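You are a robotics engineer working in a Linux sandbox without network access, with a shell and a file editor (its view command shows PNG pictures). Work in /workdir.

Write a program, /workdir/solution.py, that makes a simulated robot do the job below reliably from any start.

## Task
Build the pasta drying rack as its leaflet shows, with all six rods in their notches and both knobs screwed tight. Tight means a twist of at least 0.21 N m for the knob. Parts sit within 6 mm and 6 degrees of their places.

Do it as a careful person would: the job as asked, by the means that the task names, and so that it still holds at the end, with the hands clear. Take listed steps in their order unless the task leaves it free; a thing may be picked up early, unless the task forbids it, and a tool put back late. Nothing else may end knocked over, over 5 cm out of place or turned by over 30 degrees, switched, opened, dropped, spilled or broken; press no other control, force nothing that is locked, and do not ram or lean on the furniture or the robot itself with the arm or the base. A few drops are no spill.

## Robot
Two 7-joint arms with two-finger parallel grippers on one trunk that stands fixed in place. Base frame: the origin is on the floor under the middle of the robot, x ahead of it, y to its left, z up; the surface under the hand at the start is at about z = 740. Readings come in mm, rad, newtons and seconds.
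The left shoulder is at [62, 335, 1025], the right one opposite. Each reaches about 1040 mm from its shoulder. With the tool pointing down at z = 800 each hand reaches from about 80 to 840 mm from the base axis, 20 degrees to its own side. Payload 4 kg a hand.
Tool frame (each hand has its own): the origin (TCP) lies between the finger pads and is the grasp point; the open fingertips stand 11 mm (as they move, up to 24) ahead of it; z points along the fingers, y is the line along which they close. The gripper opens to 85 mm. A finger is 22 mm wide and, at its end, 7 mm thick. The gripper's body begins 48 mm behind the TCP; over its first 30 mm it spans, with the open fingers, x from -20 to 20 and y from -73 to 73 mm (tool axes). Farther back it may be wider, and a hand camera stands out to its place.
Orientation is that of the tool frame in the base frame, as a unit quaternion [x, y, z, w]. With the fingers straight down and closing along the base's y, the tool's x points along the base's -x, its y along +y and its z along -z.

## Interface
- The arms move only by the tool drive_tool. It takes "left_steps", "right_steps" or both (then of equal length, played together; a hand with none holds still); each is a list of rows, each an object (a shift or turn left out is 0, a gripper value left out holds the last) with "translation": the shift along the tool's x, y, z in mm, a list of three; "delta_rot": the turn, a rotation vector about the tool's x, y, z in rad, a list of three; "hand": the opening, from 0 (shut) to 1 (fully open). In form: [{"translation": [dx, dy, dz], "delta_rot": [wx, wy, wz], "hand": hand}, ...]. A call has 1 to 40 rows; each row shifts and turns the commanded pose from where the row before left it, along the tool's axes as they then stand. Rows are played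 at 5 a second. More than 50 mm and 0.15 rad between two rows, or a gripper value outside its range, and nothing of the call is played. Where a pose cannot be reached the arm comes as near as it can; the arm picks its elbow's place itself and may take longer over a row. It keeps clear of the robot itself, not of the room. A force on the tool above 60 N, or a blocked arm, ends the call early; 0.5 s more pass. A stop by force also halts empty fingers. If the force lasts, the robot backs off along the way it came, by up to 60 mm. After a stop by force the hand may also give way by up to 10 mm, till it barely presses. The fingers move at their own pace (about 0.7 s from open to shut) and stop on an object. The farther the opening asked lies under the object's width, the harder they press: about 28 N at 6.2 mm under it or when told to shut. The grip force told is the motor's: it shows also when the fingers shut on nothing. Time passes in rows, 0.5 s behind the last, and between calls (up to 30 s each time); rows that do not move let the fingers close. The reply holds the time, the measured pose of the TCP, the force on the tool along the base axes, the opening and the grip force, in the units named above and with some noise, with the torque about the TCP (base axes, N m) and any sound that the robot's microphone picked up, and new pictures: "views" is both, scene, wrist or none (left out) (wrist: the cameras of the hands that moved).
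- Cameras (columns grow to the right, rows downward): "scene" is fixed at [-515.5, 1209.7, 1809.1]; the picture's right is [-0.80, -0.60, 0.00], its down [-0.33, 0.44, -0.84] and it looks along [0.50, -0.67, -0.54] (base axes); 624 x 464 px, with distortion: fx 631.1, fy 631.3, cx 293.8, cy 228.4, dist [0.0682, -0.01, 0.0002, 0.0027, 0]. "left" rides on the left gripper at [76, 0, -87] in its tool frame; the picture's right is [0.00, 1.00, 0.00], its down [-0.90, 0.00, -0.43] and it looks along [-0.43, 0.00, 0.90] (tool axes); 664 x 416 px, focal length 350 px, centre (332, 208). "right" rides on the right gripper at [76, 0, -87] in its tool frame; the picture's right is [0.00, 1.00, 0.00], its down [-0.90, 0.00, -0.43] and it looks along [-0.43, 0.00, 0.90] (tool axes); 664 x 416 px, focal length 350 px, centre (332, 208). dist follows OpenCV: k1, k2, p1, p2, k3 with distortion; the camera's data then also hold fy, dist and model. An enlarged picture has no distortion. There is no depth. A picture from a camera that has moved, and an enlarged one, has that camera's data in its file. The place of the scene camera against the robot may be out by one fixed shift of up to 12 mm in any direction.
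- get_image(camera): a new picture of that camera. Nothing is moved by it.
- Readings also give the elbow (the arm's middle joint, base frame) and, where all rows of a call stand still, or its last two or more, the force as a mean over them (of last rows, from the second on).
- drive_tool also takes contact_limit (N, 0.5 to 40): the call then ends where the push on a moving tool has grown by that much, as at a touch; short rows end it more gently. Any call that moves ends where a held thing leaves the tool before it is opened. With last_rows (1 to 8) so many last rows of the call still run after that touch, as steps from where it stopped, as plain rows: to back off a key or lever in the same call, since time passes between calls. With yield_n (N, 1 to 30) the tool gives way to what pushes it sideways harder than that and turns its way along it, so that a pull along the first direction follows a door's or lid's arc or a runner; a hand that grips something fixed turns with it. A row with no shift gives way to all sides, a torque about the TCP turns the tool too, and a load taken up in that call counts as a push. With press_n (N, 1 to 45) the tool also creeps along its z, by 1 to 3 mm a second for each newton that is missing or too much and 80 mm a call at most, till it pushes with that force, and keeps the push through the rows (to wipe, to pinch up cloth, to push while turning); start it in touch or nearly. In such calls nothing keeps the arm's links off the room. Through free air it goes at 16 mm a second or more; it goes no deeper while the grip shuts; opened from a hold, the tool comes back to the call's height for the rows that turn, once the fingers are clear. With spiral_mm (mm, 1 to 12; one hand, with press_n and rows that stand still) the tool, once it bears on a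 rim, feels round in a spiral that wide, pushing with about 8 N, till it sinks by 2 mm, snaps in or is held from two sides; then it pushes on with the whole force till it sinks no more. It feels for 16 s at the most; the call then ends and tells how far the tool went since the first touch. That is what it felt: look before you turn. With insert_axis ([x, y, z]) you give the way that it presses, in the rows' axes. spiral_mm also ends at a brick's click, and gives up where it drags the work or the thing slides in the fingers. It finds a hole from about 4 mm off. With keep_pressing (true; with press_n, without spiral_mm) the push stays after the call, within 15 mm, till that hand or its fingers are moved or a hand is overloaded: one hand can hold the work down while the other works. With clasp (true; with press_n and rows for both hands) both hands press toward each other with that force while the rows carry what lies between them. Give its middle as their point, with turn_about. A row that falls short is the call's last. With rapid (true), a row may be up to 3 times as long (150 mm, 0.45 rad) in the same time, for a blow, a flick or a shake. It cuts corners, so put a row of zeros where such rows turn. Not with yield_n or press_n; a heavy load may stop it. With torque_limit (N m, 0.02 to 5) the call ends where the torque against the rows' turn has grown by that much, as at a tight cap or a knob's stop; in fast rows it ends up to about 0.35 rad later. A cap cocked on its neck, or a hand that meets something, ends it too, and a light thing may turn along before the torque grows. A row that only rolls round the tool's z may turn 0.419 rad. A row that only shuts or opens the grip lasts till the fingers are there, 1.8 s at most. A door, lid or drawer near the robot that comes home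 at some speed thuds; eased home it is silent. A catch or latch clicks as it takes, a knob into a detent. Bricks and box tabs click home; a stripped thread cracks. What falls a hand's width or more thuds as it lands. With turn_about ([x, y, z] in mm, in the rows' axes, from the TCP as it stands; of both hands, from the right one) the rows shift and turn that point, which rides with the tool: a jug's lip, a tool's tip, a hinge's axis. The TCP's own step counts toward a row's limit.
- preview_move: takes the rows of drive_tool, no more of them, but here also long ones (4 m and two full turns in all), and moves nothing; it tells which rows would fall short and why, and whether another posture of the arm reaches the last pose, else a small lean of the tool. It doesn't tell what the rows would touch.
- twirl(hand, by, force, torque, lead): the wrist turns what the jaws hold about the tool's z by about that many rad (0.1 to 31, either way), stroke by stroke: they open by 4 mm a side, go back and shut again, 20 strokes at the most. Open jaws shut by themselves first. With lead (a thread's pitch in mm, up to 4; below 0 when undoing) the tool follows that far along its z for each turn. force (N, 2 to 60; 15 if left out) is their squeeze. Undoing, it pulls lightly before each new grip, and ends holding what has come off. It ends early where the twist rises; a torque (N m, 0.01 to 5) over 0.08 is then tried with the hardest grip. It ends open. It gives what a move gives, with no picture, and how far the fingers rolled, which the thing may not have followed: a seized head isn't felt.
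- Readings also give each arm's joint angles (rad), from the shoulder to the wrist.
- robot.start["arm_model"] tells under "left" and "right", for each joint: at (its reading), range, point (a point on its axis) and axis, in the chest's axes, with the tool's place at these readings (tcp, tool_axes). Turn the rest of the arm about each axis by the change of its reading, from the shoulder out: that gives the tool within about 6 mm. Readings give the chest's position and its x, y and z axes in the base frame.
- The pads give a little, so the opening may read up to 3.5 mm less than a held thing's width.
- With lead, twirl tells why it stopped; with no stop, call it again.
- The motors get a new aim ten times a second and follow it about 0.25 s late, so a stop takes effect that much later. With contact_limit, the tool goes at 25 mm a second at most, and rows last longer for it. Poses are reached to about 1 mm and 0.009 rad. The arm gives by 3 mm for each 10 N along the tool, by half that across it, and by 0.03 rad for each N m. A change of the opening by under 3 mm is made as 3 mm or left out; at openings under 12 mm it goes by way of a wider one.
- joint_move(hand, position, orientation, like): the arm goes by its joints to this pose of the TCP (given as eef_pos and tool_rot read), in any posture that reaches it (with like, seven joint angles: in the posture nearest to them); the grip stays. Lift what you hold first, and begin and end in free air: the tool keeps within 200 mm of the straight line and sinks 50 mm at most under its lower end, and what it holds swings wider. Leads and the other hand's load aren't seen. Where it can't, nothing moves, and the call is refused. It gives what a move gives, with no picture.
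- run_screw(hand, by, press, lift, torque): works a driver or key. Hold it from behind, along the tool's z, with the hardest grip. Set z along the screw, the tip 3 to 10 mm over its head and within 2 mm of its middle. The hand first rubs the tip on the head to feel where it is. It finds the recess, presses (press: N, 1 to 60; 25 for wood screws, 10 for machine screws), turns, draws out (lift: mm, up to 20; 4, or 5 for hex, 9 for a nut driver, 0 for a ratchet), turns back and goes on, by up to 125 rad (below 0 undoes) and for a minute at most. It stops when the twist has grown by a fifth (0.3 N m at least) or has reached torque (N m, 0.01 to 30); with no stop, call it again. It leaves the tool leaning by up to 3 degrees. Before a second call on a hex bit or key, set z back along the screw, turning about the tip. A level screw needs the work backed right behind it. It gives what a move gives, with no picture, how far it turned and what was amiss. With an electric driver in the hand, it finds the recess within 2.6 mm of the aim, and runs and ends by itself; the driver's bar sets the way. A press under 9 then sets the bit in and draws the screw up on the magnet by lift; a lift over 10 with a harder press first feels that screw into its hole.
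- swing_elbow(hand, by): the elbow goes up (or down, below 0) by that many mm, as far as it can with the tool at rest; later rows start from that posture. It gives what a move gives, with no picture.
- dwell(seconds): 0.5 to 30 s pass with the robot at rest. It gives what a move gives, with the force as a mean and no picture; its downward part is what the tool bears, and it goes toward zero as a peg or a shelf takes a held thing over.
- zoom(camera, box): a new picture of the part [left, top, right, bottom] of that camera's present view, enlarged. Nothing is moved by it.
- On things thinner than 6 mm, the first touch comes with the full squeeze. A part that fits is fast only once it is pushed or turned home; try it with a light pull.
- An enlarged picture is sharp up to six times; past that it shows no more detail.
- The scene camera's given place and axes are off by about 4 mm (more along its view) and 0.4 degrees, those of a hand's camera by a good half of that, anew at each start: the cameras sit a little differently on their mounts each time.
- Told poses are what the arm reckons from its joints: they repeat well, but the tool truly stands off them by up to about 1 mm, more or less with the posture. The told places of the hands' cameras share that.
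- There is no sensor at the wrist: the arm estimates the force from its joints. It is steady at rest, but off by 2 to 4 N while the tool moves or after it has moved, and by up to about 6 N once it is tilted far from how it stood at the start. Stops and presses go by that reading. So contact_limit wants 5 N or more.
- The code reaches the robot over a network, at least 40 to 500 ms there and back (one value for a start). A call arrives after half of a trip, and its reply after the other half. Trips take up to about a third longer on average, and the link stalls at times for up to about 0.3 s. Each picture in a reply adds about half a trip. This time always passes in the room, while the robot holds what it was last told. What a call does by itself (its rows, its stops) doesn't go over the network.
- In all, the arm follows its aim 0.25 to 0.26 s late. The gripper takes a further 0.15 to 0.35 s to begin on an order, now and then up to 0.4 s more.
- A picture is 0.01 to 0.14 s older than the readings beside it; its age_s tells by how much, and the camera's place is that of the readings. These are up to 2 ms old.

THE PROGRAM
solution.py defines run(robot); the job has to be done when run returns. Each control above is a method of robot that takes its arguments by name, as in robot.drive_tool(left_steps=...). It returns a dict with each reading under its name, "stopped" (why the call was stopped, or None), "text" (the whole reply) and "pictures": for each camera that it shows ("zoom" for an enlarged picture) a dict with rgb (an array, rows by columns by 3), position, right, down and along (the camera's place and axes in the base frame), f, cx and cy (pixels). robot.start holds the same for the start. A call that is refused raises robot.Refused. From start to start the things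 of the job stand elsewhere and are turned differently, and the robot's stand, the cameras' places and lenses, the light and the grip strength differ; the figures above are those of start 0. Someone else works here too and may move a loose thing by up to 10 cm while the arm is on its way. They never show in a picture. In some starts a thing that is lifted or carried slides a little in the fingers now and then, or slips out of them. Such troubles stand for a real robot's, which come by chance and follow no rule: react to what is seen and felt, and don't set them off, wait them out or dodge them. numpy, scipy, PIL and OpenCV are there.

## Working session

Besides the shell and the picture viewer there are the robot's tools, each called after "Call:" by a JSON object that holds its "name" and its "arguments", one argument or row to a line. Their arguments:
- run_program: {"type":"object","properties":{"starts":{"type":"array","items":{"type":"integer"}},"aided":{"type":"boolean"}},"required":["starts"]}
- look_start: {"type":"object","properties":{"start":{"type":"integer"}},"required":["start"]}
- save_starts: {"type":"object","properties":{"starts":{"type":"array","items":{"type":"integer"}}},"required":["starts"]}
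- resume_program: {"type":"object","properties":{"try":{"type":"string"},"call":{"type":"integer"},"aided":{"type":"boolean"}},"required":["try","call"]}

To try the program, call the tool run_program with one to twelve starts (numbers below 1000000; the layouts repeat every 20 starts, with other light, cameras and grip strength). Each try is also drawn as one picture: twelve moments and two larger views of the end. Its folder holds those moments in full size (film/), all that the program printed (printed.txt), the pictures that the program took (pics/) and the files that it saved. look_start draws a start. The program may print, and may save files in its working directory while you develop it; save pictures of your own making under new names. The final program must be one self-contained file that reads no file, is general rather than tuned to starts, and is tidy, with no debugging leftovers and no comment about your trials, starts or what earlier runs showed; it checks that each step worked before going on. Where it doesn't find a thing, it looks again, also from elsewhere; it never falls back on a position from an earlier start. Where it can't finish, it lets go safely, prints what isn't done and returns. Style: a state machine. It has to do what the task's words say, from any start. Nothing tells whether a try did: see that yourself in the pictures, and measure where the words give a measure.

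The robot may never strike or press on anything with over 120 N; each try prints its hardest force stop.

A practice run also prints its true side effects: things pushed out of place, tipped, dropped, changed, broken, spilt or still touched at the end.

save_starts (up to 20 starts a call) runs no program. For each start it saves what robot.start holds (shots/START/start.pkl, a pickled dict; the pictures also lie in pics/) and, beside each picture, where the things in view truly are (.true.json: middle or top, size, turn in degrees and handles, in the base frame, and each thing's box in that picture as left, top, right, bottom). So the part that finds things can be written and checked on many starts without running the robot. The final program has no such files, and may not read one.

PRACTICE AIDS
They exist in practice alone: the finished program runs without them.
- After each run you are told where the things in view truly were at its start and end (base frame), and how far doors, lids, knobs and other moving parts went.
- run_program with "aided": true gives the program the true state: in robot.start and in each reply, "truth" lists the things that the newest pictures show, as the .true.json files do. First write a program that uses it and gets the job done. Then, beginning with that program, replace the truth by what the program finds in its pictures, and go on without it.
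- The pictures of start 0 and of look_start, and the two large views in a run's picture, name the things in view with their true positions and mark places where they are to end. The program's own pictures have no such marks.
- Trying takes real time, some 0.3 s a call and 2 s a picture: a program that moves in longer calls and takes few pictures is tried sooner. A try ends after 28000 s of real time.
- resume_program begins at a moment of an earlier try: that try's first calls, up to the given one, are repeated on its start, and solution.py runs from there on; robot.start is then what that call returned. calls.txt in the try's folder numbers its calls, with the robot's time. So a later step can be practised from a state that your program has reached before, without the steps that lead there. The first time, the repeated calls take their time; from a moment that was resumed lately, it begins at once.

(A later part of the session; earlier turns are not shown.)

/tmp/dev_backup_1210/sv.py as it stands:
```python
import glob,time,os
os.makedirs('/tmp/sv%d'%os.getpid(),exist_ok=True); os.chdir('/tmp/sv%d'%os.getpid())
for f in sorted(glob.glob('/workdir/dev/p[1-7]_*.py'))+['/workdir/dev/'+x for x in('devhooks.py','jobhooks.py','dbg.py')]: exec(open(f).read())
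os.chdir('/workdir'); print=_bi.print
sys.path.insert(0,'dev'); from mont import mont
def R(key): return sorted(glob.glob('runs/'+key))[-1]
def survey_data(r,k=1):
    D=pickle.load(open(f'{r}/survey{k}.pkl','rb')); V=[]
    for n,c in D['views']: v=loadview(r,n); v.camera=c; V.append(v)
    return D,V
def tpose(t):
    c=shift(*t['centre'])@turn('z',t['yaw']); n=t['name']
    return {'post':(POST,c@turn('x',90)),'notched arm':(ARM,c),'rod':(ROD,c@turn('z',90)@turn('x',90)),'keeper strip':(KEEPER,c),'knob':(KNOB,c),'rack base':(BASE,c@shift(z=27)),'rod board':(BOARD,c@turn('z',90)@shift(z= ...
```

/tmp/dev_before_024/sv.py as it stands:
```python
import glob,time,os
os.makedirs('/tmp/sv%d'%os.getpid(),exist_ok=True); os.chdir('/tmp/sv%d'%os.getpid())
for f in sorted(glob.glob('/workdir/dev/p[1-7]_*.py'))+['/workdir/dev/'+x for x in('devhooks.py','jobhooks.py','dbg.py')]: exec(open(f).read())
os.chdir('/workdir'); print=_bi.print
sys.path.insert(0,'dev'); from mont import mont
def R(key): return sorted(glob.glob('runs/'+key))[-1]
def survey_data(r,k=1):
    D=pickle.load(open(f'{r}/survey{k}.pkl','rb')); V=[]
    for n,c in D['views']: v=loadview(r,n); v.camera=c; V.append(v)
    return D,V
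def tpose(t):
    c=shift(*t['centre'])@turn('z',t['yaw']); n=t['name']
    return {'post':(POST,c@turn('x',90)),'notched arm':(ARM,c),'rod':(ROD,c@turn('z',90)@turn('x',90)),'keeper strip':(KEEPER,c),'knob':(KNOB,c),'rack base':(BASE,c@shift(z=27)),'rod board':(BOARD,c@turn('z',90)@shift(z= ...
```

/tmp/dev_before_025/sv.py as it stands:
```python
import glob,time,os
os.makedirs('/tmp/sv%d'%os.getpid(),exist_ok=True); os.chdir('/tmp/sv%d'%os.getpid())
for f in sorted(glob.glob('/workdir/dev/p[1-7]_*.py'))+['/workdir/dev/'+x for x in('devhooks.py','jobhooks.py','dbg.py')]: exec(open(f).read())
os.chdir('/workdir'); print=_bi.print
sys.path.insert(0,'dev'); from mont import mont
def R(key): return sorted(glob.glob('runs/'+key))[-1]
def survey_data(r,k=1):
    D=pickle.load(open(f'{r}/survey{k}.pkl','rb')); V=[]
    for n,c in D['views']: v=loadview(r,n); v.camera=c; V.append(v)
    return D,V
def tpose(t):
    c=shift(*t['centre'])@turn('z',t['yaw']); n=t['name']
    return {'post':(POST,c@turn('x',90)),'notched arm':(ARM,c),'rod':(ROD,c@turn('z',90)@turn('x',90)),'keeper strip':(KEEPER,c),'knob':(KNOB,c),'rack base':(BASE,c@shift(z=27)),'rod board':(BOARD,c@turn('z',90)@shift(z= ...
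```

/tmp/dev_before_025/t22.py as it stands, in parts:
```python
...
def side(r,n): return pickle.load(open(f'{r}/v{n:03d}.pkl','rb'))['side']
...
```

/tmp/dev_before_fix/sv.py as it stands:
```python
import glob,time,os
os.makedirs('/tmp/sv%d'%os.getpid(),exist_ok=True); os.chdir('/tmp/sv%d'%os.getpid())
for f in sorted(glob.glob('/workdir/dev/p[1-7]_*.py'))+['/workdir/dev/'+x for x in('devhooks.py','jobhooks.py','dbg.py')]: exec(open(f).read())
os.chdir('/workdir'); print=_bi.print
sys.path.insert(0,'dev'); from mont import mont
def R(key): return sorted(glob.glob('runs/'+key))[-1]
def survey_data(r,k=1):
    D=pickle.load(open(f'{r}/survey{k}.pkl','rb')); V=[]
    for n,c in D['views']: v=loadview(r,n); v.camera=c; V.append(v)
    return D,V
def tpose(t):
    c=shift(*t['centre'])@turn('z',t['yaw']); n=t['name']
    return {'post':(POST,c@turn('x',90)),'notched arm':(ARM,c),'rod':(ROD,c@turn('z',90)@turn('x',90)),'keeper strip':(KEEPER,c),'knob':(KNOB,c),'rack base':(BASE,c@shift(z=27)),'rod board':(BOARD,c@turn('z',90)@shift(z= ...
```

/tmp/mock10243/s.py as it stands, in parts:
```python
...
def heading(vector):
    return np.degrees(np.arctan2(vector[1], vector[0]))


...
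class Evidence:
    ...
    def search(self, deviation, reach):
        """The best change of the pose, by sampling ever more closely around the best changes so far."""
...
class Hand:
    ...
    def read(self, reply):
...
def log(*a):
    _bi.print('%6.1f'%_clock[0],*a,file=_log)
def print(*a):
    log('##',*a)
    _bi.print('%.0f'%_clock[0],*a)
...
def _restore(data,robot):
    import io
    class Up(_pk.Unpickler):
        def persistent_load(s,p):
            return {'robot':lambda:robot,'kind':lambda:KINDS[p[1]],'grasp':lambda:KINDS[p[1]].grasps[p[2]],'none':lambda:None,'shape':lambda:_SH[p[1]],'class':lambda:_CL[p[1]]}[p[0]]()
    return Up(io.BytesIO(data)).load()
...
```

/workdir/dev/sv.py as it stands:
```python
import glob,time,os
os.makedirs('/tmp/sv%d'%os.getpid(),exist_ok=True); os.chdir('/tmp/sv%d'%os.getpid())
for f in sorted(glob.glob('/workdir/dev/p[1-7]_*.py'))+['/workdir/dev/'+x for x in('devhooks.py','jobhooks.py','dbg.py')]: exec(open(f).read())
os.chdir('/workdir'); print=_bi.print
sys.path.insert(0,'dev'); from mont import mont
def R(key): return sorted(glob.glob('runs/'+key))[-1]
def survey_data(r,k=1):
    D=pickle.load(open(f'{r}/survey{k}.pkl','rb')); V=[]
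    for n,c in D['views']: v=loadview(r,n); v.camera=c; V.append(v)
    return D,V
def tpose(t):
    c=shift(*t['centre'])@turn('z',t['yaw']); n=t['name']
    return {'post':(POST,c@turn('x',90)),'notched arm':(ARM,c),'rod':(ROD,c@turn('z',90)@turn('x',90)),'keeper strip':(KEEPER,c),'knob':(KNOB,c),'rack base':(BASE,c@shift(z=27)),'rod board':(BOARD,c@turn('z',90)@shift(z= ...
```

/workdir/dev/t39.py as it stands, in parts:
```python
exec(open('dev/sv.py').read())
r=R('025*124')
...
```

```bash
cd /workdir && for s in 109 113 114 116 118 123; do echo "== $s"; grep -n "## [A-Z]" runs/025_start$s/log.txt | cut -c1-150; done; grep -n "FOUND" runs/025_start*/log.txt | cut -c1-140
```

```text
== 109
625:1007.1 ## PICK: the keeper strip slipped out of the right hand
872:1702.1 ## LAY_DOWN: the knob slipped out of the left hand
996:1962.9 ## SCREW: the left hand was stopped in turning: the grip shut on nothing
1067:2315.8 ## The rack is built and both knobs are tight.
== 113
742:1328.3 ## PICK: the fingers missed the knob
786:1424.7 ## CHOOSE: no knob is in sight that can be gripped and brought to its place
928:1875.3 ## The rack is built and both knobs are tight.
== 114
353: 752.3 ## PICK: the fingers met something on their way to the notched arm
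995:1977.9 ## ALIGN: the knob slipped out of the left hand
1107:2359.2 ## The rack is built and both knobs are tight.
== 116
731:1552.7 ## PICK: the fingers missed the knob
780:1673.3 ## CHOOSE: no knob is in sight that can be gripped and brought to its place
888:2096.6 ## The rack is built and both knobs are tight.
== 118
91: 205.9 ## PICK: the fingers met something on their way to the post
984:1961.5 ## The rack is built and both knobs are tight.
== 123
191: 393.6 ## PICK: the fingers missed the notched arm
898:2119.3 ## The rack is built and both knobs are tight.
runs/025_start109/log.txt:63: 152.8 FOUND 68s 0 built; 0 trays; base [400.0, 82.4, 794.0] [13.8, 0.0, 0.0]
runs/025_start109/log.txt:657:1073.3 FOUND 32s 11 built; 2 trays; base [399.2, 82.1, 794.0] [13.6, 0.0, 0.0]
runs/025_start109/log.txt:905:1768.1 FOUND 2s 13 built; 2 trays; base [399.0, 82.1, 794.0] [13.8, 0.0, 0.0]
runs/025_start109/log.txt:1029:2037.7 FOUND 0s 14 built; 2 trays; base [405.0, 93.9, 794.0] [27.4, 0.0, 0.0]
runs/025_start111/log.txt:59: 133.9 FOUND 80s 0 built; 0 trays; base [392.4, 199.0, 794.0] [167.2, 0.0, 0.0]
runs/025_start113/log.txt:61: 147.4 FOUND 68s 0 built; 0 trays; base [404.5, 86.1, 794.0] [69.7, 0.0, 0.0]
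runs/025_start113/log.txt:773:1394.3 FOUND 0s 13 built; 2 trays; base [403.3, 85.9, 794.0] [69.8, 0.0, 0.0]
runs/025_start113/log.txt:821:1501.5 FOUND 2s 13 built; 2 trays; base [403.0, 86.1, 794.0] [69.8, 0.0, 0.0]
runs/025_start114/log.txt:61: 152.8 FOUND 62s 0 built; 0 trays; base [378.8, 98.0, 794.0] [2.0, 0.0, 0.0]
runs/025_start114/log.txt:406: 825.4 FOUND 59s 2 built; 2 trays; base [377.4, 101.9, 794.0] [3.0, 0.0, 0.0]
runs/025_start114/log.txt:1031:2046.5 FOUND 2s 13 built; 2 trays; base [377.3, 101.4, 794.0] [3.0, 0.0, 0.0]
runs/025_start115/log.txt:55: 137.0 FOUND 56s 0 built; 0 trays; base [393.9, 171.8, 794.0] [163.9, 0.0, 0.0]
runs/025_start116/log.txt:56: 153.3 FOUND 63s 0 built; 0 trays; base [405.2, 135.9, 794.0] [30.4, 0.0, 0.0]
runs/025_start116/log.txt:766:1633.9 FOUND 1s 13 built; 2 trays; base [406.7, 134.9, 794.0] [30.3, 0.0, 0.0]
runs/025_start116/log.txt:812:1752.7 FOUND 2s 13 built; 2 trays; base [406.2, 134.6, 794.0] [30.4, 0.0, 0.0]
runs/025_start117/log.txt:64: 147.1 FOUND 65s 0 built; 0 trays; base [411.9, 36.0, 794.0] [88.1, 0.0, 0.0]
runs/025_start118/log.txt:57: 138.5 FOUND 64s 0 built; 0 trays; base [477.9, 166.1, 794.0] [0.1, 0.0, 0.0]
runs/025_start118/log.txt:139: 265.7 FOUND 29s 0 built; 2 trays; base [477.7, 165.7, 794.0] [0.1, 0.0, 0.0]
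runs/025_start120/log.txt:60: 161.4 FOUND 64s 0 built; 0 trays; base [403.5, 39.7, 794.0] [14.0, 0.0, 0.0]
runs/025_start123/log.txt:56: 154.8 FOUND 77s 0 built; 0 trays; base [436.3, 143.2, 794.0] [96.2, 0.0, 0.0]
runs/025_start123/log.txt:243: 477.4 FOUND 50s 2 built; 2 trays; base [436.6, 143.4, 794.0] [96.1, 0.0, 0.0]
runs/025_start124/log.txt:59: 143.4 FOUND 59s 0 built; 0 trays; base [386.5, 132.9, 794.0] [163.3, 0.0, 0.0]
runs/025_start124/log.txt:545: 844.0 FOUND 68s 9 built; 2 trays; base [386.5, 133.7, 794.0] [163.3, 0.0, 0.0]
runs/025_start124/log.txt:617: 981.0 FOUND 40s 9 built; 2 trays; base [385.9, 134.0, 794.0] [163.4, 0.0, 0.0]
runs/025_start124/log.txt:689:1118.9 FOUND 37s 9 built; 2 trays; base [386.2, 133.5, 794.0] [163.4, 0.0, 0.0]
runs/025_start124/log.txt:763:1257.3 FOUND 41s 9 built; 2 trays; base [386.6, 133.7, 794.0] [163.5, 0.0, 0.0]
runs/025_start124/log.txt:834:1391.8 FOUND 42s 9 built; 2 trays; base [386.1, 133.8, 794.0] [163.4, 0.0, 0.0]
runs/025_start124/log.txt:906:1534.9 FOUND 44s 9 built; 2 trays; base [386.5, 133.5, 794.0] [163.4, 0.0, 0.0]
runs/025_start126/log.txt:56: 153.3 FOUND 62s 0 built; 0 trays; base [456.4, 164.5, 794.0] [29.3, 0.0, 0.0]
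```

```bash
cd /workdir && sed -n '930,1067p' runs/025_start109/log.txt | grep -v "jump\|creep" | cut -c1-230
```

```text
1869.5    best knob [182, 183] [469.6, 256.0, 751.0] [16.5, -0.0, -0.8] d [0.10 0.89 1.14 0.27 0.49 0.32] sup 0.78 len 634
1869.5 STATE pick call 1012
1874.7   descended [[0.0, 0.0, -0.13]] dt 3.0
1876.5   guarded left left [ 0.   0.3 -0.3] F [ 2.7 -0.6  0.4]
1883.1    fit knob* [184] [0.2, -0.2, 23.2] [68.7, 5.2, -165.8] d [-0.22 -0.08 -0.23 -0.12 0.14 -1.06] sup 0.72 len 228
1883.1    fit knob* [184] [-0.0, -0.2, 23.6] [69.0, 4.8, -165.9] d [-0.37 -0.40 -0.51 -0.24 0.42 -1.46] sup 0.73 len 229
1883.1    fit knob* [184] [-0.3, -0.2, 23.9] [69.4, 4.7, -165.9] d [-0.51 -0.72 -0.78 -0.33 0.50 -1.88] sup 0.73 len 229
1883.1 STATE lay_down call 1023
1886.8    fit knob* [185] [0.1, -0.3, 23.4] [68.2, 5.3, -165.8] d [-0.16 -0.13 -0.19 -0.02 0.02 0.42] sup 0.73 len 225
1886.8    fit knob* [185] [-0.2, -0.3, 23.8] [67.5, 5.4, -166.1] d [-0.35 -0.48 -0.50 -0.18 0.12 1.20] sup 0.73 len 229
1886.8    fit knob* [185] [-0.5, -0.4, 24.3] [66.9, 5.5, -166.3] d [-0.53 -0.84 -0.81 -0.38 0.11 1.76] sup 0.73 len 232
1891.6    STOP left stopped in row 6 (left hand): the force on the tool changed by as much as was asked; the commanded pose now lies on the row's line, as far along as th
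1891.6   guarded left left [0.7 0.1 4.8] F [ 1.1  0.1 -0.1]
1895.8 STATE choose call 1032
1895.8 STATE approach call 1032 knob left tilt 0/0 [430.8, 400.2, 760.8] [0.4, -0.2, 0.3] -> [287.3, 54.8, 980.0] [-121.2, 0.0, 0.0]
1902.1    best knob [186, 187] [431.3, 399.8, 760.8] [0.2, -0.6, -0.0] d [0.43 -0.36 0.02 -0.35 -0.40 -0.17] sup 0.77 len 602
1902.1 STATE pick call 1038
1907.2   descended [[-0.17, 0.41, -1.03]] dt 2.9
1909.1   guarded left left [ 0.2 -0.4 -0.1] F [ 1.4  1.4 -1. ]
1915.7    fit knob* [188] [-0.3, -0.2, 19.4] [22.3, -0.5, 179.7] d [0.04 0.29 -0.14 -0.12 0.35 0.47] sup 0.82 len 229
1915.7    fit knob* [188] [-0.3, -0.3, 19.5] [22.3, -0.6, 179.7] d [0.00 0.30 -0.18 -0.19 0.52 0.48] sup 0.82 len 229
1915.7    fit knob* [188] [-0.3, -0.3, 19.5] [22.2, -0.7, 179.7] d [-0.04 0.29 -0.24 -0.15 0.60 0.58] sup 0.82 len 229
1915.7 STATE align call 1049
1927.0    fit knob* [189] [-2.6, -0.3, 17.2] [22.2, -0.5, 179.6] d [-2.17 -0.82 2.24 -0.08 0.07 0.04] sup 0.77 len 228
1927.0    fit knob* [189] [-2.4, -0.3, 16.9] [22.3, -0.6, 179.7] d [-2.04 -0.79 2.55 -0.05 0.13 -0.03] sup 0.79 len 228
1927.0    fit knob* [189] [-2.3, -0.3, 16.7] [22.1, -0.6, 179.6] d [-1.96 -0.74 2.71 -0.16 0.08 0.14] sup 0.80 len 228
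1930.9    fit knob* [190] [-2.6, -0.3, 16.9] [22.5, -0.5, 179.7] d [0.00 0.01 0.22 0.04 -0.01 -0.23] sup 0.77 len 228
1930.9    fit knob* [190] [-2.4, -0.3, 16.8] [22.6, -0.4, 179.7] d [0.14 0.05 0.41 0.06 -0.10 -0.32] sup 0.78 len 228
1930.9    fit knob* [190] [-2.3, -0.3, 16.6] [22.6, -0.3, 179.7] d [0.26 0.09 0.56 0.05 -0.19 -0.35] sup 0.78 len 228
1930.9    fit keeper [190] [287.4, 53.7, 964.9] [13.9, 0.2, -0.0] d [-0.23 -1.05 -0.10 -0.04 0.17 0.15] sup 0.90 len 452
1930.9    fit post [190] [287.5, 54.0, 869.9] [-166.2, -0.0, 0.0] d [-0.23 -0.22 0.02 0.02 -0.02 0.00] sup 0.76 len 24
1933.5    fit knob* [191] [-2.5, -0.3, 16.8] [22.7, -0.8, 179.8] d [0.11 -0.01 0.13 0.08 0.23 -0.19] sup 0.81 len 228
1933.5    fit knob* [191] [-2.4, -0.3, 16.7] [22.8, -0.8, 179.8] d [0.19 0.03 0.26 0.16 0.31 -0.30] sup 0.82 len 228
1933.5    fit knob* [191] [-2.3, -0.3, 16.6] [22.9, -0.8, 179.9] d [0.25 0.06 0.34 0.22 0.29 -0.38] sup 0.82 len 228
1933.5    fit keeper [190, 191] [287.3, 53.4, 965.2] [14.0, 0.3, 0.0] d [-0.15 -0.26 0.34 0.04 0.15 0.10] sup 0.90 len 738
1933.5    fit post [190, 191] [287.4, 53.9, 870.3] [-166.2, -0.0, 0.0] d [0.03 -0.23 0.03 0.02 -0.00 0.00] sup 0.73 len 49
1935.0 STATE insert call 1062
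1937.5   descended [[0.14, 0.02, 0.44]] dt 2.5
1941.3    STOP left stopped in row 14 (left hand): the force on the tool changed by as much as was asked; the commanded pose now lies on the row's line, as far along as t
1941.3   guarded left left [-0.1 -0.3  3.6] F [-0.4  1.8 -2.2]
1942.4    fit knob* [192] [-2.3, -0.3, 16.6] [22.4, -0.6, 179.8] d [0.20 0.06 0.19 0.00 -0.18 0.30] sup 0.76 len 228
1942.4    fit knob* [192] [-2.0, -0.2, 16.3] [22.3, -0.4, 179.8] d [0.41 0.15 0.47 0.06 -0.37 0.31] sup 0.76 len 228
1942.4    fit knob* [192] [-1.8, -0.3, 16.1] [22.1, -0.2, 179.7] d [0.59 0.23 0.71 -0.06 -0.53 0.57] sup 0.76 len 231
1942.4 STATE screw call 1068
1962.9    STOP left the grip shut on nothing
1962.9 ## SCREW: the left hand was stopped in turning: the grip shut on nothing
1962.9 STATE recover call 1069
1970.3 STATE survey call 1073
2037.7    best base [193, 194, 195, 196, 197, 198, 199, 200, 201] [392.8, 94.8, 792.4] [13.6, 0.2, -0.0] d [-2.68 15.06 -1.63 -0.05 0.21 -0.15] sup 0.20 len 7120
2037.7    best base [193, 194, 195, 196, 197, 198, 199, 200, 201] [405.0, 93.9, 795.2] [27.4, 0.0, -0.1] d [3.91 -0.40 1.17 -0.08 0.04 0.38] sup 0.66 len 7529
2037.7    best base [193, 194, 195, 196, 197, 198, 199, 200, 201] [312.0, -473.6, 801.3] [89.7, -0.3, -0.2] d [-5.59 -4.01 7.27 -0.17 -0.33 -0.29] sup 0.26 len 3772
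2037.7    best base [193, 194, 195, 196, 197, 198, 199, 200, 201] [662.3, 397.5, 802.3] [90.1, -0.1, 0.1] d [-6.54 -2.30 8.35 0.09 -0.08 0.09] sup 0.31 len 6622
2037.7    best base [193, 194, 195, 196, 197, 198, 199, 200, 201] [668.6, 587.7, 791.2] [89.0, -0.3, 0.1] d [7.31 7.13 -2.77 0.06 -0.27 1.96] sup 0.20 len 5306
2037.7 FOUND 0s 14 built; 2 trays; base [405.0, 93.9, 794.0] [27.4, 0.0, 0.0]
2037.7    best board [193, 194, 195, 196, 197, 198, 199, 200, 201] [396.8, -205.7, 748.6] [-0.4, -0.4, 0.5] d [0.76 -1.74 -1.43 0.47 -0.39 -0.43] sup 0.61 len 8486
2037.7    best board [193, 194, 195, 196, 197, 198, 199, 200, 201] [418.7, 405.5, 749.4] [-0.0, -0.3, -0.2] d [0.66 -0.47 -0.62 -0.22 -0.29 -0.03] sup 0.60 len 12127
2037.7 STATE choose call 1109
2037.7 STATE approach call 1109 knob right tilt 0/0 [302.9, 41.1, 986.0] [-121.0, -0.0, 0.1] -> [302.9, 41.1, 986.0] [-121.0, -0.0, 0.1]
2067.6    best knob [202, 203] [305.2, 43.1, 984.9] [-110.3, -1.0, -0.9] d [-2.58 1.72 -1.15 -0.98 -0.93 -4.35] sup 0.78 len 611
2067.6 STATE pick call 1120
2072.6   descended [[0.39, -0.33, -0.41]] dt 2.9
2074.5   guarded right left [-0.3  0.6  0.3] F [ 0.  -1.  -1.1]
2078.3 STATE screw call 1128
2144.6    >> right fingers rolled: 8.186 | strokes: 9
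2145.8    best knob [204] [304.4, 41.7, 984.4] [-82.5, -0.4, -0.5] d [1.41 -0.68 -0.50 0.72 0.17 12.84] sup 0.81 len 286
2203.8    >> right fingers rolled: 9.425 | strokes: 5
2205.0    best knob [205] [303.6, 42.2, 982.3] [-80.8, -0.3, -0.5] d [-0.58 -0.72 -2.08 0.05 0.03 1.69] sup 0.68 len 284
2254.2    >> right fingers rolled: 9.425 | strokes: 5
2255.3    best knob [206] [303.2, 42.2, 980.6] [-83.6, 0.2, -0.5] d [-0.10 -0.34 -1.75 -0.08 0.51 -2.86] sup 0.67 len 302
2302.7    STOP right the twist at the wrist rose to the torque asked for
2303.9    best knob [207] [305.5, 42.6, 979.5] [-83.6, -0.3, -0.8] d [-0.14 2.26 -1.13 -0.22 -0.42 -0.00] sup 0.81 len 290
2306.0 STATE check call 1144
2309.8 ## misfit check knob [3.1 0.8] [305.5  42.6 979.5]
2309.8    best knob [208, 209] [304.9, 43.2, 978.8] [-83.0, -0.2, -0.9] d [-0.69 -0.51 -0.62 -0.14 0.03 0.68] sup 0.77 len 556
2309.8    fit keeper [208, 209] [305.9, 41.0, 964.1] [28.1, 0.0, -0.0] d [2.72 -1.44 -0.91 -0.03 0.05 0.69] sup 0.75 len 257
2309.8    fit post [208, 209] [304.0, 41.0, 869.1] [-152.3, -0.0, -0.0] d [1.73 -0.81 -0.00 -0.01 -0.02 0.28] sup 0.68 len 30
2309.8 ## misfit check knob [2.4 0.9] [304.9  43.2 978.8]
2309.8 STATE choose call 1149
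2309.8 STATE finish call 1149
2315.8 ## The rack is built and both knobs are tight.
```

```bash
cd /workdir && export OMP_NUM_THREADS=1 && cat > dev/t40.py <<'E'
exec(open('dev/sv.py').read())
import re
for r in sorted(glob.glob('runs/02[2345]*')):
    if not os.path.exists(r+'/log.txt'): continue
    L=open(r+'/log.txt').read().split('\n')
    for f in sorted(glob.glob(r+'/s*_screw.pkl')):
        try: J=_restore(open(f,'rb').read(),None)
        except Exception as e: continue
        h=J.plan.put.hand; k=J.plan.slot.part.pose
        c=int(f[-14:-10]); i=[n for n,l in enumerate(L) if 'STATE screw call %d'%c in l][0]
        out=[]; t0=float(L[i].split()[0])
        for l in L[i+1:]:
            if 'STATE' in l: break
            m=re.search(r'rolled: ([\d.]+) \| strokes: (\d+)',l)
            if m: out.append('s%s/%ds'%(m[2],float(l.split()[0])-t0))
            if 'STOP' in l: out.append('STOP' if 'torque' in l else l[-30:])
            m=re.search(r'best knob \[\d+\] \[([-\d.]+), ([-\d.]+), ([-\d.]+)\]',l)
            if m: out.append('(%.0f,%.0f)'%(float(m[1])-k[0,3],float(m[2])-k[1,3])); t0=float(l.split()[0])
        print(r[5:].replace('_start','/'),h.side[0],k[:2,3].round(),'yaw %4.0f'%heading(h.tool[:3,0]),h.joints,' '.join(out))
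E
python3 dev/t40.py 2>&1 | cut -c1-220
```

```text
022/65 l [554. 158.] yaw  -51 [ 0.31  0.53 -0.03  1.28  0.01  1.32  0.55] s5/47s (0,-1) s5/49s (0,-1) s5/50s (1,-1) s5/49s (0,-1) STOP (0,-1)
022/65 l [335.  92.] yaw   84 [ 1.57  0.28  1.09  1.83 -0.26  1.2  -1.88] s4/37s (-1,-1) s5/48s (-2,-1) s5/51s (-1,-0) s5/50s (-3,-1) STOP (-1,-0)
023/69 l [510. 109.] yaw   81 [ 0.46  0.49 -0.    1.35  0.01  1.3  -1.88] s4/38s (0,-1) s5/49s (-2,-2) s5/49s (-3,-2) s5/49s (-1,-1) STOP (-0,-1)
023/69 r [288.  55.] yaw   80 [ 1.    0.36 -0.04  1.55  0.01  1.23  0.36] s9/68s (-1,-2) s4/48s (-1,-1) s4/49s (-1,-1) s4/48s (-1,-1) STOP (-0,-0)
023/70 l [432.  51.] yaw  -24 [ 0.62  0.41 -0.02  1.48  0.01  1.26 -0.23] s4/37s (-1,1) s4/47s (-1,1) s4/49s (-1,1) s4/48s (-1,1) STOP (-1,1)
023/70 l [442. 282.] yaw   20 [-0.32  0.26 -0.56  1.74  0.16  1.17 -0.64] s4/38s (-0,-1) s4/50s (-0,-1) s4/49s (0,-0) s4/48s (0,0) STOP (0,0)
023/71 l [504. 174.] yaw   55 [ 0.35  0.42  0.01  1.45  0.01  1.27 -1.3 ] s4/37s (0,-0) s5/47s (-0,-0) s5/49s (-0,-0) s5/49s (0,0) STOP (0,-0)
023/71 l [279. 224.] yaw -125 [-1.15  0.37 -1.9   2.08  0.35  1.2   1.28] s5/46s (0,0) s5/49s (-0,1) s5/49s (0,0) s5/50s (0,1) STOP (-1,1)
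023/72 r [398. -27.] yaw  151 [ 0.67  0.38 -0.07  1.52  0.02  1.24  1.9 ] s4/39s (4,-3) s5/52s (4,-2) s5/51s (4,-2) s5/51s (3,-2) STOP (3,-2)
023/72 l [428. 201.] yaw   15 [-0.1   0.28 -0.56  1.72  0.16  1.19 -0.76] s4/38s (-3,-0) s4/49s (-3,-1) s4/49s (-3,-1) s4/50s (-3,-0) STOP (-3,-0)
023/74 r [263.  94.] yaw   69 [ 1.13  0.42 -0.01  1.46  0.02  1.26  0.07] s4/36s (-2,-1) s5/56s (-1,-0) s5/49s (0,-0) s5/49s (1,-0) STOP (1,-0)
023/74 l [493. 106.] yaw   70 [ 0.5   0.46  0.02  1.4   0.    1.28 -1.7 ] s4/37s (-1,-3) s5/48s (-1,-3) s5/49s (0,-2) s5/49s (0,-3) STOP (0,-3)
023/75 l [505. 137.] yaw  -84 [ 0.39  0.45 -0.03  1.42  0.01  1.27  1.05] s5/47s (0,0) s5/48s (1,-0) s5/49s (1,-0) s5/50s (1,0) STOP (0,0)
023/75 l [284. 203.] yaw   51 [-1.16  0.2  -1.83  2.04  0.21  1.16 -1.65] s4/37s (0,-1) s5/48s (0,-1) s5/48s (0,-1) s5/49s (1,-1) STOP (0,-1)
023/77 r [405. -79.] yaw  155 [ 0.58  0.33 -0.05  1.59  0.01  1.24  2.07] s4/37s (2,-1) s5/49s (2,-1) s5/49s (2,-2) s5/49s (2,-1) STOP (2,-1)
023/77 l [417. 152.] yaw   20 [ 0.85  0.26  0.49  1.72 -0.12  1.19 -0.68] s4/37s (-3,-1) s5/51s (-3,-1) s5/49s (-3,-1) s5/49s (-3,-1) STOP (-2,-1)
023/78 l [594. 166.] yaw  -67 [ 0.29  0.62 -0.01  1.11 -0.01  1.4   0.87] s5/47s (0,-0) s5/48s (0,0) s5/48s (1,-0) s5/48s (1,0) STOP (0,-0)
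023/78 l [362. 164.] yaw   68 [-0.38  0.3  -1.11  1.83  0.3   1.19 -2.02] s4/36s (1,-2) s5/49s (-1,-2) s5/49s (0,-1) s5/51s (-1,-1) STOP (-0,-1)
023/80 r [287.   5.] yaw  127 [ 1.32  0.27  0.45  1.7  -0.13  1.2   1.39] s4/36s (-0,-2) s4/48s (-0,-2) s4/48s (-0,-1) s4/48s (-0,-1) STOP (-0,-1)
023/80 l [509.  63.] yaw   82 [ 0.55  0.53  0.02  1.27  0.    1.33 -1.97] s4/36s (-1,-1) s5/48s (-1,-1) s5/48s (-2,-1) s5/50s (-2,-1) STOP (-1,-1)
023/86 l [557. 220.] yaw  -37 [ 0.19  0.5  -0.02  1.32  0.    1.31  0.43] s5/47s (0,-0) s5/48s (1,-0) s5/48s (1,-0) s5/49s (1,-0) STOP (0,-0)
023/86 l [357. 106.] yaw  -82 [ 1.45  0.26  1.03  1.81 -0.25  1.19  1.08] s5/47s (-5,-1) s5/49s (-5,-2) s5/48s (-5,-1) s4/39s (-5,0) STOP (-5,-1)
024/101 l [424.   7.] yaw  -19 [ 0.72  0.44 -0.01  1.42  0.    1.26 -0.4 ] s4/37s (-2,0) s4/49s (-2,1) s4/49s (-2,1) s4/47s (-2,1) STOP (-1,1)
024/101 l [413. 237.] yaw -155 [-0.54  0.35 -1.05  1.76  0.31  1.23  2.11] s4/48s (-1,1) s4/49s (-1,0) s4/50s (-1,-0) s5/51s (-1,-0) STOP (-1,-0)
024/102 l [368.  38.] yaw  -37 [ 0.77  0.31  0.01  1.62  0.01  1.21 -0.11] s4/38s (-2,1) s4/47s (-2,1) s4/47s (-2,1) s4/48s (-2,1) STOP (-2,1)
024/102 l [427. 261.] yaw    8 [-0.56  0.34 -0.99  1.76  0.31  1.21 -0.65] s4/37s (-3,-0) s4/48s (-3,-1) s4/49s (-3,-1) s4/47s (-3,-0) STOP (-3,0)
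024/105 l [555. 158.] yaw  -96 [ 0.3   0.55 -0.03  1.25  0.    1.34  1.34] s5/47s (-0,-0) s5/49s (-0,-0) s5/49s (-0,0) s5/48s (1,0) STOP (-1,0)
024/105 l [334.  92.] yaw   84 [ 1.57  0.27  1.08  1.81 -0.25  1.21 -1.88] s4/36s (1,-0) s5/48s (0,-0) s5/50s (0,-0) s5/49s (1,0) STOP (1,-0)
024/107 l [424.  14.] yaw  -26 [ 0.71  0.44 -0.01  1.42  0.01  1.27 -0.26] s4/37s (-2,1) s4/48s (-2,2) s4/49s (-2,2) s4/48s (-2,1) STOP (-2,1)
024/107 l [440. 243.] yaw -161 [-0.22  0.3  -0.56  1.69  0.16  1.22  2.44] s4/49s (-1,1) s4/48s (-1,2) s4/49s (-1,-1) s4/50s (-1,-1) STOP (-1,0)
024/88 r [289. 108.] yaw  139 [ 1.06  0.48 -0.03  1.37  0.01  1.3   1.33] s4/36s (2,-0) s4/48s (4,1) s4/47s (4,1) s4/48s (4,1) STOP (1,-0)
024/88 l [496. 207.] yaw  -42 [ 0.25  0.37 -0.03  1.53  0.01  1.23  0.45] s4/38s (0,2) s4/46s (0,2) s4/47s (-0,1) s4/47s (1,1) STOP (1,1)
024/90 l [431.  54.] yaw  -25 [ 0.61  0.39 -0.04  1.5   0.01  1.24 -0.21] s4/39s (-1,0) s4/48s (-1,0) s4/47s (-1,0) s4/48s (-1,0) STOP (-1,0)
024/90 l [445. 283.] yaw  -25 [ 0.58  0.23  0.57  1.76 -0.13  1.17  0.47] s5/47s (-0,-1) s5/49s (-0,0) s5/48s (-0,-0) s4/41s (-1,0) STOP (-0,-0)
024/92 r [400. -29.] yaw  -28 [ 0.74  0.38  0.    1.52  0.02  1.24 -1.23] s5/50s (1,-0) s5/51s (1,-0) s5/52s (1,-0) s5/52s (0,0) STOP (-1,-1)
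024/92 l [427. 200.] yaw   16 [ 0.77  0.24  0.54  1.75 -0.13  1.18 -0.47] s4/36s (-2,-0) s4/49s (-2,0) s4/49s (-2,1) s4/49s (-2,3) STOP (-1,1)
024/93 l [349. -30.] yaw  -44 [ 0.89  0.39 -0.02  1.5   0.02  1.24 -0.13] s4/37s (-1,1) s4/47s (-1,2) s4/47s (-1,1) s4/48s (-1,2) STOP (-1,1)
024/93 l [439. 182.] yaw  -44 [ 0.36  0.27 -0.01  1.67 -0.    1.2   0.41] s4/38s (-2,2) s4/47s (-2,4) s4/48s (-2,3) s4/48s (-2,1) STOP (-1,-0)
024/96 l [504. 194.] yaw   97 [ 0.3   0.41  0.    1.47  0.01  1.27 -2.  ] s4/36s (1,-1) s5/49s (0,-1) s5/48s (1,-1) s5/49s (0,-0) STOP (1,-1)
024/96 l [306.  76.] yaw  -82 [ 1.73  0.23  1.15  1.86 -0.23  1.18  0.93] s5/47s (-4,-3) s5/49s (-3,-3) s5/49s (-5,-3) STOP (-4,-3)
024/99 l [512. 168.] yaw  107 [ 0.38  0.45  0.05  1.41 -0.02  1.29 -2.2 ] s4/37s (1,-1) s5/50s (1,-1) s5/49s (1,-1) s5/49s (0,-1) STOP (1,-1)
024/99 l [284. 190.] yaw  -73 [-1.03  0.22 -1.75  2.02  0.22  1.16  0.45] s4/37s (-2,2) s4/48s (0,1) s4/49s (-1,2) s4/48s (-1,2) STOP (-0,-0)
025/109 l [511. 107.] yaw  -98 [ 0.44  0.49 -0.02  1.34 -0.    1.31  1.26] s5/47s (0,-0) s5/49s (1,0) s5/48s (1,0) s5/49s (1,0) STOP (0,0)
025/109 l [287.  54.] yaw  -99 [ 1.77  0.26  1.12  1.85 -0.26  1.19  1.15]  left the grip shut on nothing
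025/109 r [305.  43.] yaw  -43 [ 0.95  0.38 -0.04  1.52  0.    1.26 -1.74] s9/66s (-1,-1) s5/58s (-2,-1) s5/49s (-2,-1) STOP (0,-0)
025/111 l [504. 175.] yaw   99 [ 0.37  0.42  0.04  1.46  0.    1.27 -2.07] s4/37s (1,-1) s5/49s (1,-1) s5/50s (1,-1) s5/50s (-0,-1) STOP (1,-1)
025/111 l [281. 223.] yaw  -80 [ 2.34  0.28  2.24  2.13 -0.25  1.2   1.41] s5/59s (-2,3) s4/48s (-2,3) s4/48s (-1,3) s4/48s (-0,3) STOP (-1,3)
025/113 l [444. 193.] yaw    2 [ 0.35  0.28 -0.01  1.67  0.02  1.2  -0.4 ] s4/39s (-2,1) s4/49s (-2,-0) s4/47s (-2,-0) s4/49s (-3,-0) STOP (-2,0)
025/113 l [364. -22.] yaw  -42 [ 0.84  0.4  -0.01  1.49 -0.    1.24 -0.12] s4/36s (-1,1) s4/48s (-1,1) s4/47s (-1,1) s4/48s (-1,3) STOP (-1,1)
025/114 r [262.  96.] yaw   70 [ 1.1   0.41 -0.03  1.46  0.01  1.25  0.1 ] s4/37s (-1,-1) s5/58s (1,-0) s5/49s (0,-0) s5/49s (-0,-0) STOP (1,-0)
025/114 l [491. 108.] yaw  115 [ 0.51  0.46  0.05  1.39 -0.01  1.31 -2.48] s4/37s (1,-1) s5/49s (3,-1) s5/48s (2,-1) s5/49s (1,-1) STOP (1,-1)
025/115 l [504. 138.] yaw   96 [ 0.43  0.46  0.03  1.4  -0.01  1.3  -2.07] s4/36s (0,-1) s5/49s (0,-1) s5/49s (1,-1) s5/49s (1,-1) STOP (0,-1)
025/115 l [285. 201.] yaw  -84 [ 2.32  0.27  2.14  2.1  -0.26  1.19  1.39] s7/65s (-1,1) s7/61s (-1,2) s4/64s (-1,1) s7/69s (-1,1) STOP (-2,2)
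025/116 l [505. 193.] yaw  -82 [ 0.27  0.41 -0.02  1.49  0.    1.24  1.14] s5/48s (1,-0) s5/49s (0,-0) s5/50s (1,-1) s5/49s (0,-0) STOP (0,-0)
025/116 l [307.  76.] yaw  -36 [ 1.71  0.25  1.12  1.85 -0.23  1.18  0.13] s5/49s (1,0) s5/51s (0,1) s5/51s (-1,0) s4/40s (-1,1) STOP (-1,1)
025/117 l [409. -80.] yaw  -25 [ 0.85  0.58 -0.02  1.19  0.01  1.37 -0.45] s4/36s (-3,2) s4/48s (-3,2) s4/47s (-3,2) s4/47s (-3,2) STOP (-1,0)
025/117 l [417. 151.] yaw   20 [ 0.07  0.3  -0.52  1.68  0.16  1.2  -0.99] s4/37s (-3,-1) s5/49s (-3,-1) s5/49s (-2,-2) s5/49s (-2,-1) STOP (-3,-0)
025/118 l [592. 167.] yaw   68 [ 0.31  0.62  0.02  1.11 -0.    1.41 -1.47] s4/36s (-2,-1) s5/48s (-1,-1) s5/48s (-2,-1) s5/48s (-0,-1) STOP (-0,-1)
025/118 l [362. 163.] yaw -112 [-0.44  0.33 -1.2   1.83  0.32  1.19  1.1 ] s5/45s (-0,-1) s5/48s (-0,-0) s5/48s (-0,-0) s5/48s (-0,-0) STOP (-1,0)
025/120 r [293.  11.] yaw  -54 [ 0.98  0.3  -0.01  1.63  0.04  1.23 -1.95] s4/47s (-0,-0) s4/49s (-1,-1) s4/50s (-0,-0) s4/48s (-0,-0) STOP (-1,-0)
025/120 l [514.  67.] yaw  -53 [ 0.51  0.53 -0.01  1.27 -0.    1.32  0.41] s5/46s (1,1) s5/49s (1,1) s5/50s (1,1) s5/49s (1,1) STOP (1,1)
025/123 r [448.  29.] yaw  163 [ 0.72  0.56 -0.03  1.22  0.    1.38  2.1 ] s4/37s (1,-2) s5/50s (0,-2) s5/49s (0,-1) s5/50s (0,-2) STOP (0,-1)
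025/123 l [425. 258.] yaw  -16 [ 1.03  0.27  1.06  1.81 -0.26  1.19  0.4 ] s5/48s (1,-1) s5/49s (1,-1) s5/50s (1,-1) s5/50s (1,-1) STOP (0,-1)
025/126 l [557. 221.] yaw  -38 [ 0.2   0.5  -0.02  1.33  0.01  1.3   0.43] s5/47s (0,0) s5/50s (0,0) s5/49s (-0,-0) s5/49s (-0,0) STOP (0,0)
025/126 l [357. 107.] yaw  -83 [-0.16  0.36 -1.06  1.76  0.33  1.21  0.45] s4/38s (-1,1) s4/48s (-0,1) s4/48s (1,2) s4/49s (-1,1) STOP (0,1)
```

```bash
cd /workdir && sed -n '728,850p' runs/025_start113/log.txt | grep -v "jump\|creep\|best base\|best board" | cut -c1-230; echo ======; sed -n '715,840p' runs/025_start116/log.txt | grep -v "jump\|creep\|best base\|best board" | cut -c1-230
```

```text
1289.5    fit post [145, 146] [443.4, 191.8, 871.7] [-110.4, 0.0, 0.1] d [-0.02 -0.02 -0.00 0.02 0.03 0.05] sup 0.88 len 37
1289.5 ## misfit check knob [1.9 0.6] [441.9 192.9 981.2]
1289.5 STATE choose call 797
1289.5 STATE approach call 797 knob right tilt 15/15 [255.8, 402.3, 760.6] [-179.8, -0.8, -0.4] -> [450.0, 320.0, 760.0] [90.0, 0.0, 0.0]
1318.3    best knob [147, 148] [256.9, 403.2, 761.6] [-179.5, -0.5, -0.6] d [-1.01 -0.94 0.95 -0.25 0.30 0.26] sup 0.85 len 564
1318.3 STATE pick call 806
1323.0   descended [[-0.3, 0.55, 0.04]] dt 2.7
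1324.8   guarded right left [ 0.2 -0.3  0.4] F [ 1.8  1.2 -0.6]
1328.3 ## PICK: the fingers missed the knob
1328.3 STATE recover call 814
1333.4 STATE survey call 818
1394.3    best keeper [149, 150, 151, 152, 153, 154, 155, 156, 157] [362.9, -20.6, 965.7] [-110.2, -1.0, 0.0] d [-1.07 -1.00 0.68 0.04 -1.03 0.05] sup 0.80 len 2609
1394.3    best keeper [149, 150, 151, 152, 153, 154, 155, 156, 157] [362.9, -20.6, 965.7] [-110.2, -0.9, 0.0] d [-0.01 0.00 -0.01 0.00 -0.87 0.00] sup 0.80 len 2610
1394.3 FOUND 0s 13 built; 2 trays; base [403.3, 85.9, 794.0] [69.8, 0.0, 0.0]
1394.3       knob [256.9, 403.2, 761.6] [-179.5, -0.5, -0.6] 
1394.3 STATE choose call 854
1424.7    best knob [158, 159, 160] [233.8, 428.4, 786.1] [-164.0, 78.2, -163.8] d [-0.55 -0.25 1.26 0.24 11.38 -3.29] sup 0.24 len 802
1424.7 ## CHOOSE: no knob is in sight that can be gripped and brought to its place
1424.7 STATE recover call 865
1439.8 STATE survey call 867
1501.5    best keeper [161, 162, 163, 164, 165, 166, 167, 168, 169] [363.1, -20.9, 965.7] [-110.3, -1.4, -0.1] d [-0.79 -0.53 0.69 -0.10 -1.40 -0.08] sup 0.84 len 2010
1501.5    best keeper [161, 162, 163, 164, 165, 166, 167, 168, 169] [363.1, -20.9, 965.7] [-110.3, -1.1, -0.1] d [-0.01 -0.00 -0.02 0.02 -1.05 0.01] sup 0.84 len 2010
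1501.5 FOUND 2s 13 built; 2 trays; base [403.0, 86.1, 794.0] [69.8, 0.0, 0.0]
1501.5       knob [292.0, 362.9, 764.4] [0.0, 0.0, 0.0] 
1501.5 STATE choose call 904
1545.5    best knob [170, 171, 172] [291.0, 361.9, 760.3] [37.2, 0.5, -0.1] d [-0.29 -0.96 -2.29 -0.17 0.52 14.67] sup 0.76 len 882
1545.5 STATE approach call 917 knob right tilt 14/15 [291.0, 361.9, 760.3] [37.2, 0.5, -0.1] -> [430.0, 320.0, 760.0] [30.0, 0.0, 0.0]
1582.6    best knob [173, 174] [292.3, 362.4, 760.6] [37.3, -0.2, -0.7] d [1.36 -0.38 0.39 -0.58 -0.70 0.12] sup 0.80 len 568
1582.6 STATE pick call 928
1587.4   descended [[0.21, 0.1, 0.49]] dt 2.7
1589.2   guarded right left [-0.  -0.9 -0.8] F [1.8 0.6 0.4]
1595.1    fit knob* [175] [-0.2, 0.0, 21.8] [-23.5, -13.8, -173.2] d [0.16 -0.06 0.48 0.34 0.15 0.17] sup 0.80 len 231
1595.1    fit knob* [175] [0.2, -0.1, 21.4] [-23.2, -13.7, -172.8] d [0.37 -0.07 1.01 0.82 -0.06 -0.05] sup 0.82 len 230
======
1526.9 ## misfit check knob [1.  0.2] [505.2 193.  979. ]
1526.9    best knob [147, 148] [505.2, 192.9, 979.2] [52.6, 0.2, -0.4] d [-0.07 -0.00 0.18 -0.40 0.38 -0.29] sup 0.78 len 606
1526.9    fit keeper [147, 148] [505.3, 193.6, 963.6] [31.8, 0.6, -0.1] d [-0.02 0.00 -0.20 -0.09 0.17 1.92] sup 0.89 len 414
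1526.9    fit post [147, 148] [505.4, 193.1, 869.6] [30.6, -0.1, -0.2] d [-0.22 -0.24 -0.00 0.01 -0.00 0.06] sup 0.95 len 29
1526.9 ## misfit check knob [0.5 0.4] [505.2 192.9 979.2]
1526.9 STATE choose call 805
1526.9 STATE approach call 805 knob left tilt 0/0 [508.5, 520.1, 758.7] [137.8, 0.2, 0.4] -> [308.0, 76.5, 979.7] [120.2, 0.0, 0.0]
1540.0    best knob [149, 150] [508.6, 519.8, 758.9] [137.6, 0.7, -0.3] d [-0.31 0.21 0.23 -0.71 0.44 -0.24] sup 0.78 len 612
1540.0 STATE pick call 813
1546.2   descended [[-0.05, -0.38, 0.28]] dt 3.7
1548.2   guarded left left [-0.2  0.7 -0.3] F [1.3 0.2 0.8]
1552.7 ## PICK: the fingers missed the knob
1552.7 STATE recover call 821
1559.0 STATE survey call 825
1633.9    best keeper [151, 152, 153, 154, 155, 156, 157, 158, 159] [306.7, 76.6, 964.7] [30.5, 2.7, 0.1] d [-0.74 0.24 -0.34 0.05 2.65 0.14] sup 0.80 len 1751
1633.9    best keeper [151, 152, 153, 154, 155, 156, 157, 158, 159] [306.7, 76.6, 964.6] [30.5, 1.9, 0.1] d [0.03 0.00 -0.01 0.01 1.91 0.01] sup 0.80 len 1790
1633.9 FOUND 1s 13 built; 2 trays; base [406.7, 134.9, 794.0] [30.3, 0.0, 0.0]
1633.9       knob [508.6, 519.8, 758.9] [137.6, 0.7, -0.3] 
1633.9 STATE choose call 863
1673.3    best knob [160, 161, 162] [535.0, 505.2, 780.4] [0.4, 45.1, -179.7] d [1.02 -0.68 2.48 -0.06 14.88 -0.29] sup 0.14 len 888
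1673.3 ## CHOOSE: no knob is in sight that can be gripped and brought to its place
1673.3 STATE recover call 874
1688.5 STATE survey call 876
1752.7    best keeper [163, 164, 165, 166, 167, 168, 169, 170, 171] [306.7, 76.6, 963.9] [30.6, 3.1, -0.0] d [-0.13 0.27 -1.06 -0.03 3.09 0.18] sup 0.81 len 1530
1752.7    best keeper [163, 164, 165, 166, 167, 168, 169, 170, 171] [306.8, 76.6, 963.8] [30.6, 2.2, -0.1] d [0.03 -0.00 -0.09 -0.05 2.16 0.00] sup 0.80 len 1599
1752.7 FOUND 2s 13 built; 2 trays; base [406.2, 134.6, 794.0] [30.4, 0.0, 0.0]
1752.7       knob [437.5, 477.8, 755.6] [0.0, 0.0, 0.0] 
1752.7 STATE choose call 909
1786.8    best knob [172, 173, 174] [436.0, 477.7, 759.3] [-43.1, -0.4, -0.6] d [0.45 -0.20 -2.18 -10.68 -28.60 -5.60] sup 0.77 len 849
1786.8 STATE approach call 918 knob left tilt 0/0 [436.0, 477.7, 759.3] [-43.1, -0.4, -0.6] -> [307.0, 76.4, 980.0] [120.4, 0.0, 0.0]
1812.8    best knob [175, 176] [436.0, 477.9, 759.6] [-43.8, 0.3, -0.2] d [-0.21 0.14 0.23 0.34 0.68 -0.65] sup 0.81 len 613
1812.8 STATE pick call 926
1823.0   descended [[-0.52, -0.07, 0.73]] dt 7.7
1825.0   guarded left left [ 0.   0.1 -0.6] F [1.1 0.3 0.7]
1832.4    fit knob* [177] [0.4, -0.3, 18.6] [-158.3, 0.2, -179.4] d [-0.12 -0.40 -0.22 0.34 -0.53 0.38] sup 0.84 len 230
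1832.4    fit knob* [177] [0.4, -0.3, 18.6] [-158.4, 0.4, -179.3] d [-0.07 -0.39 -0.28 0.45 -0.77 0.49] sup 0.84 len 229
1832.4    fit knob* [177] [0.4, -0.3, 18.7] [-158.4, 0.5, -179.2] d [-0.04 -0.38 -0.32 0.47 -0.83 0.52] sup 0.84 len 229
1832.4 STATE align call 941
```

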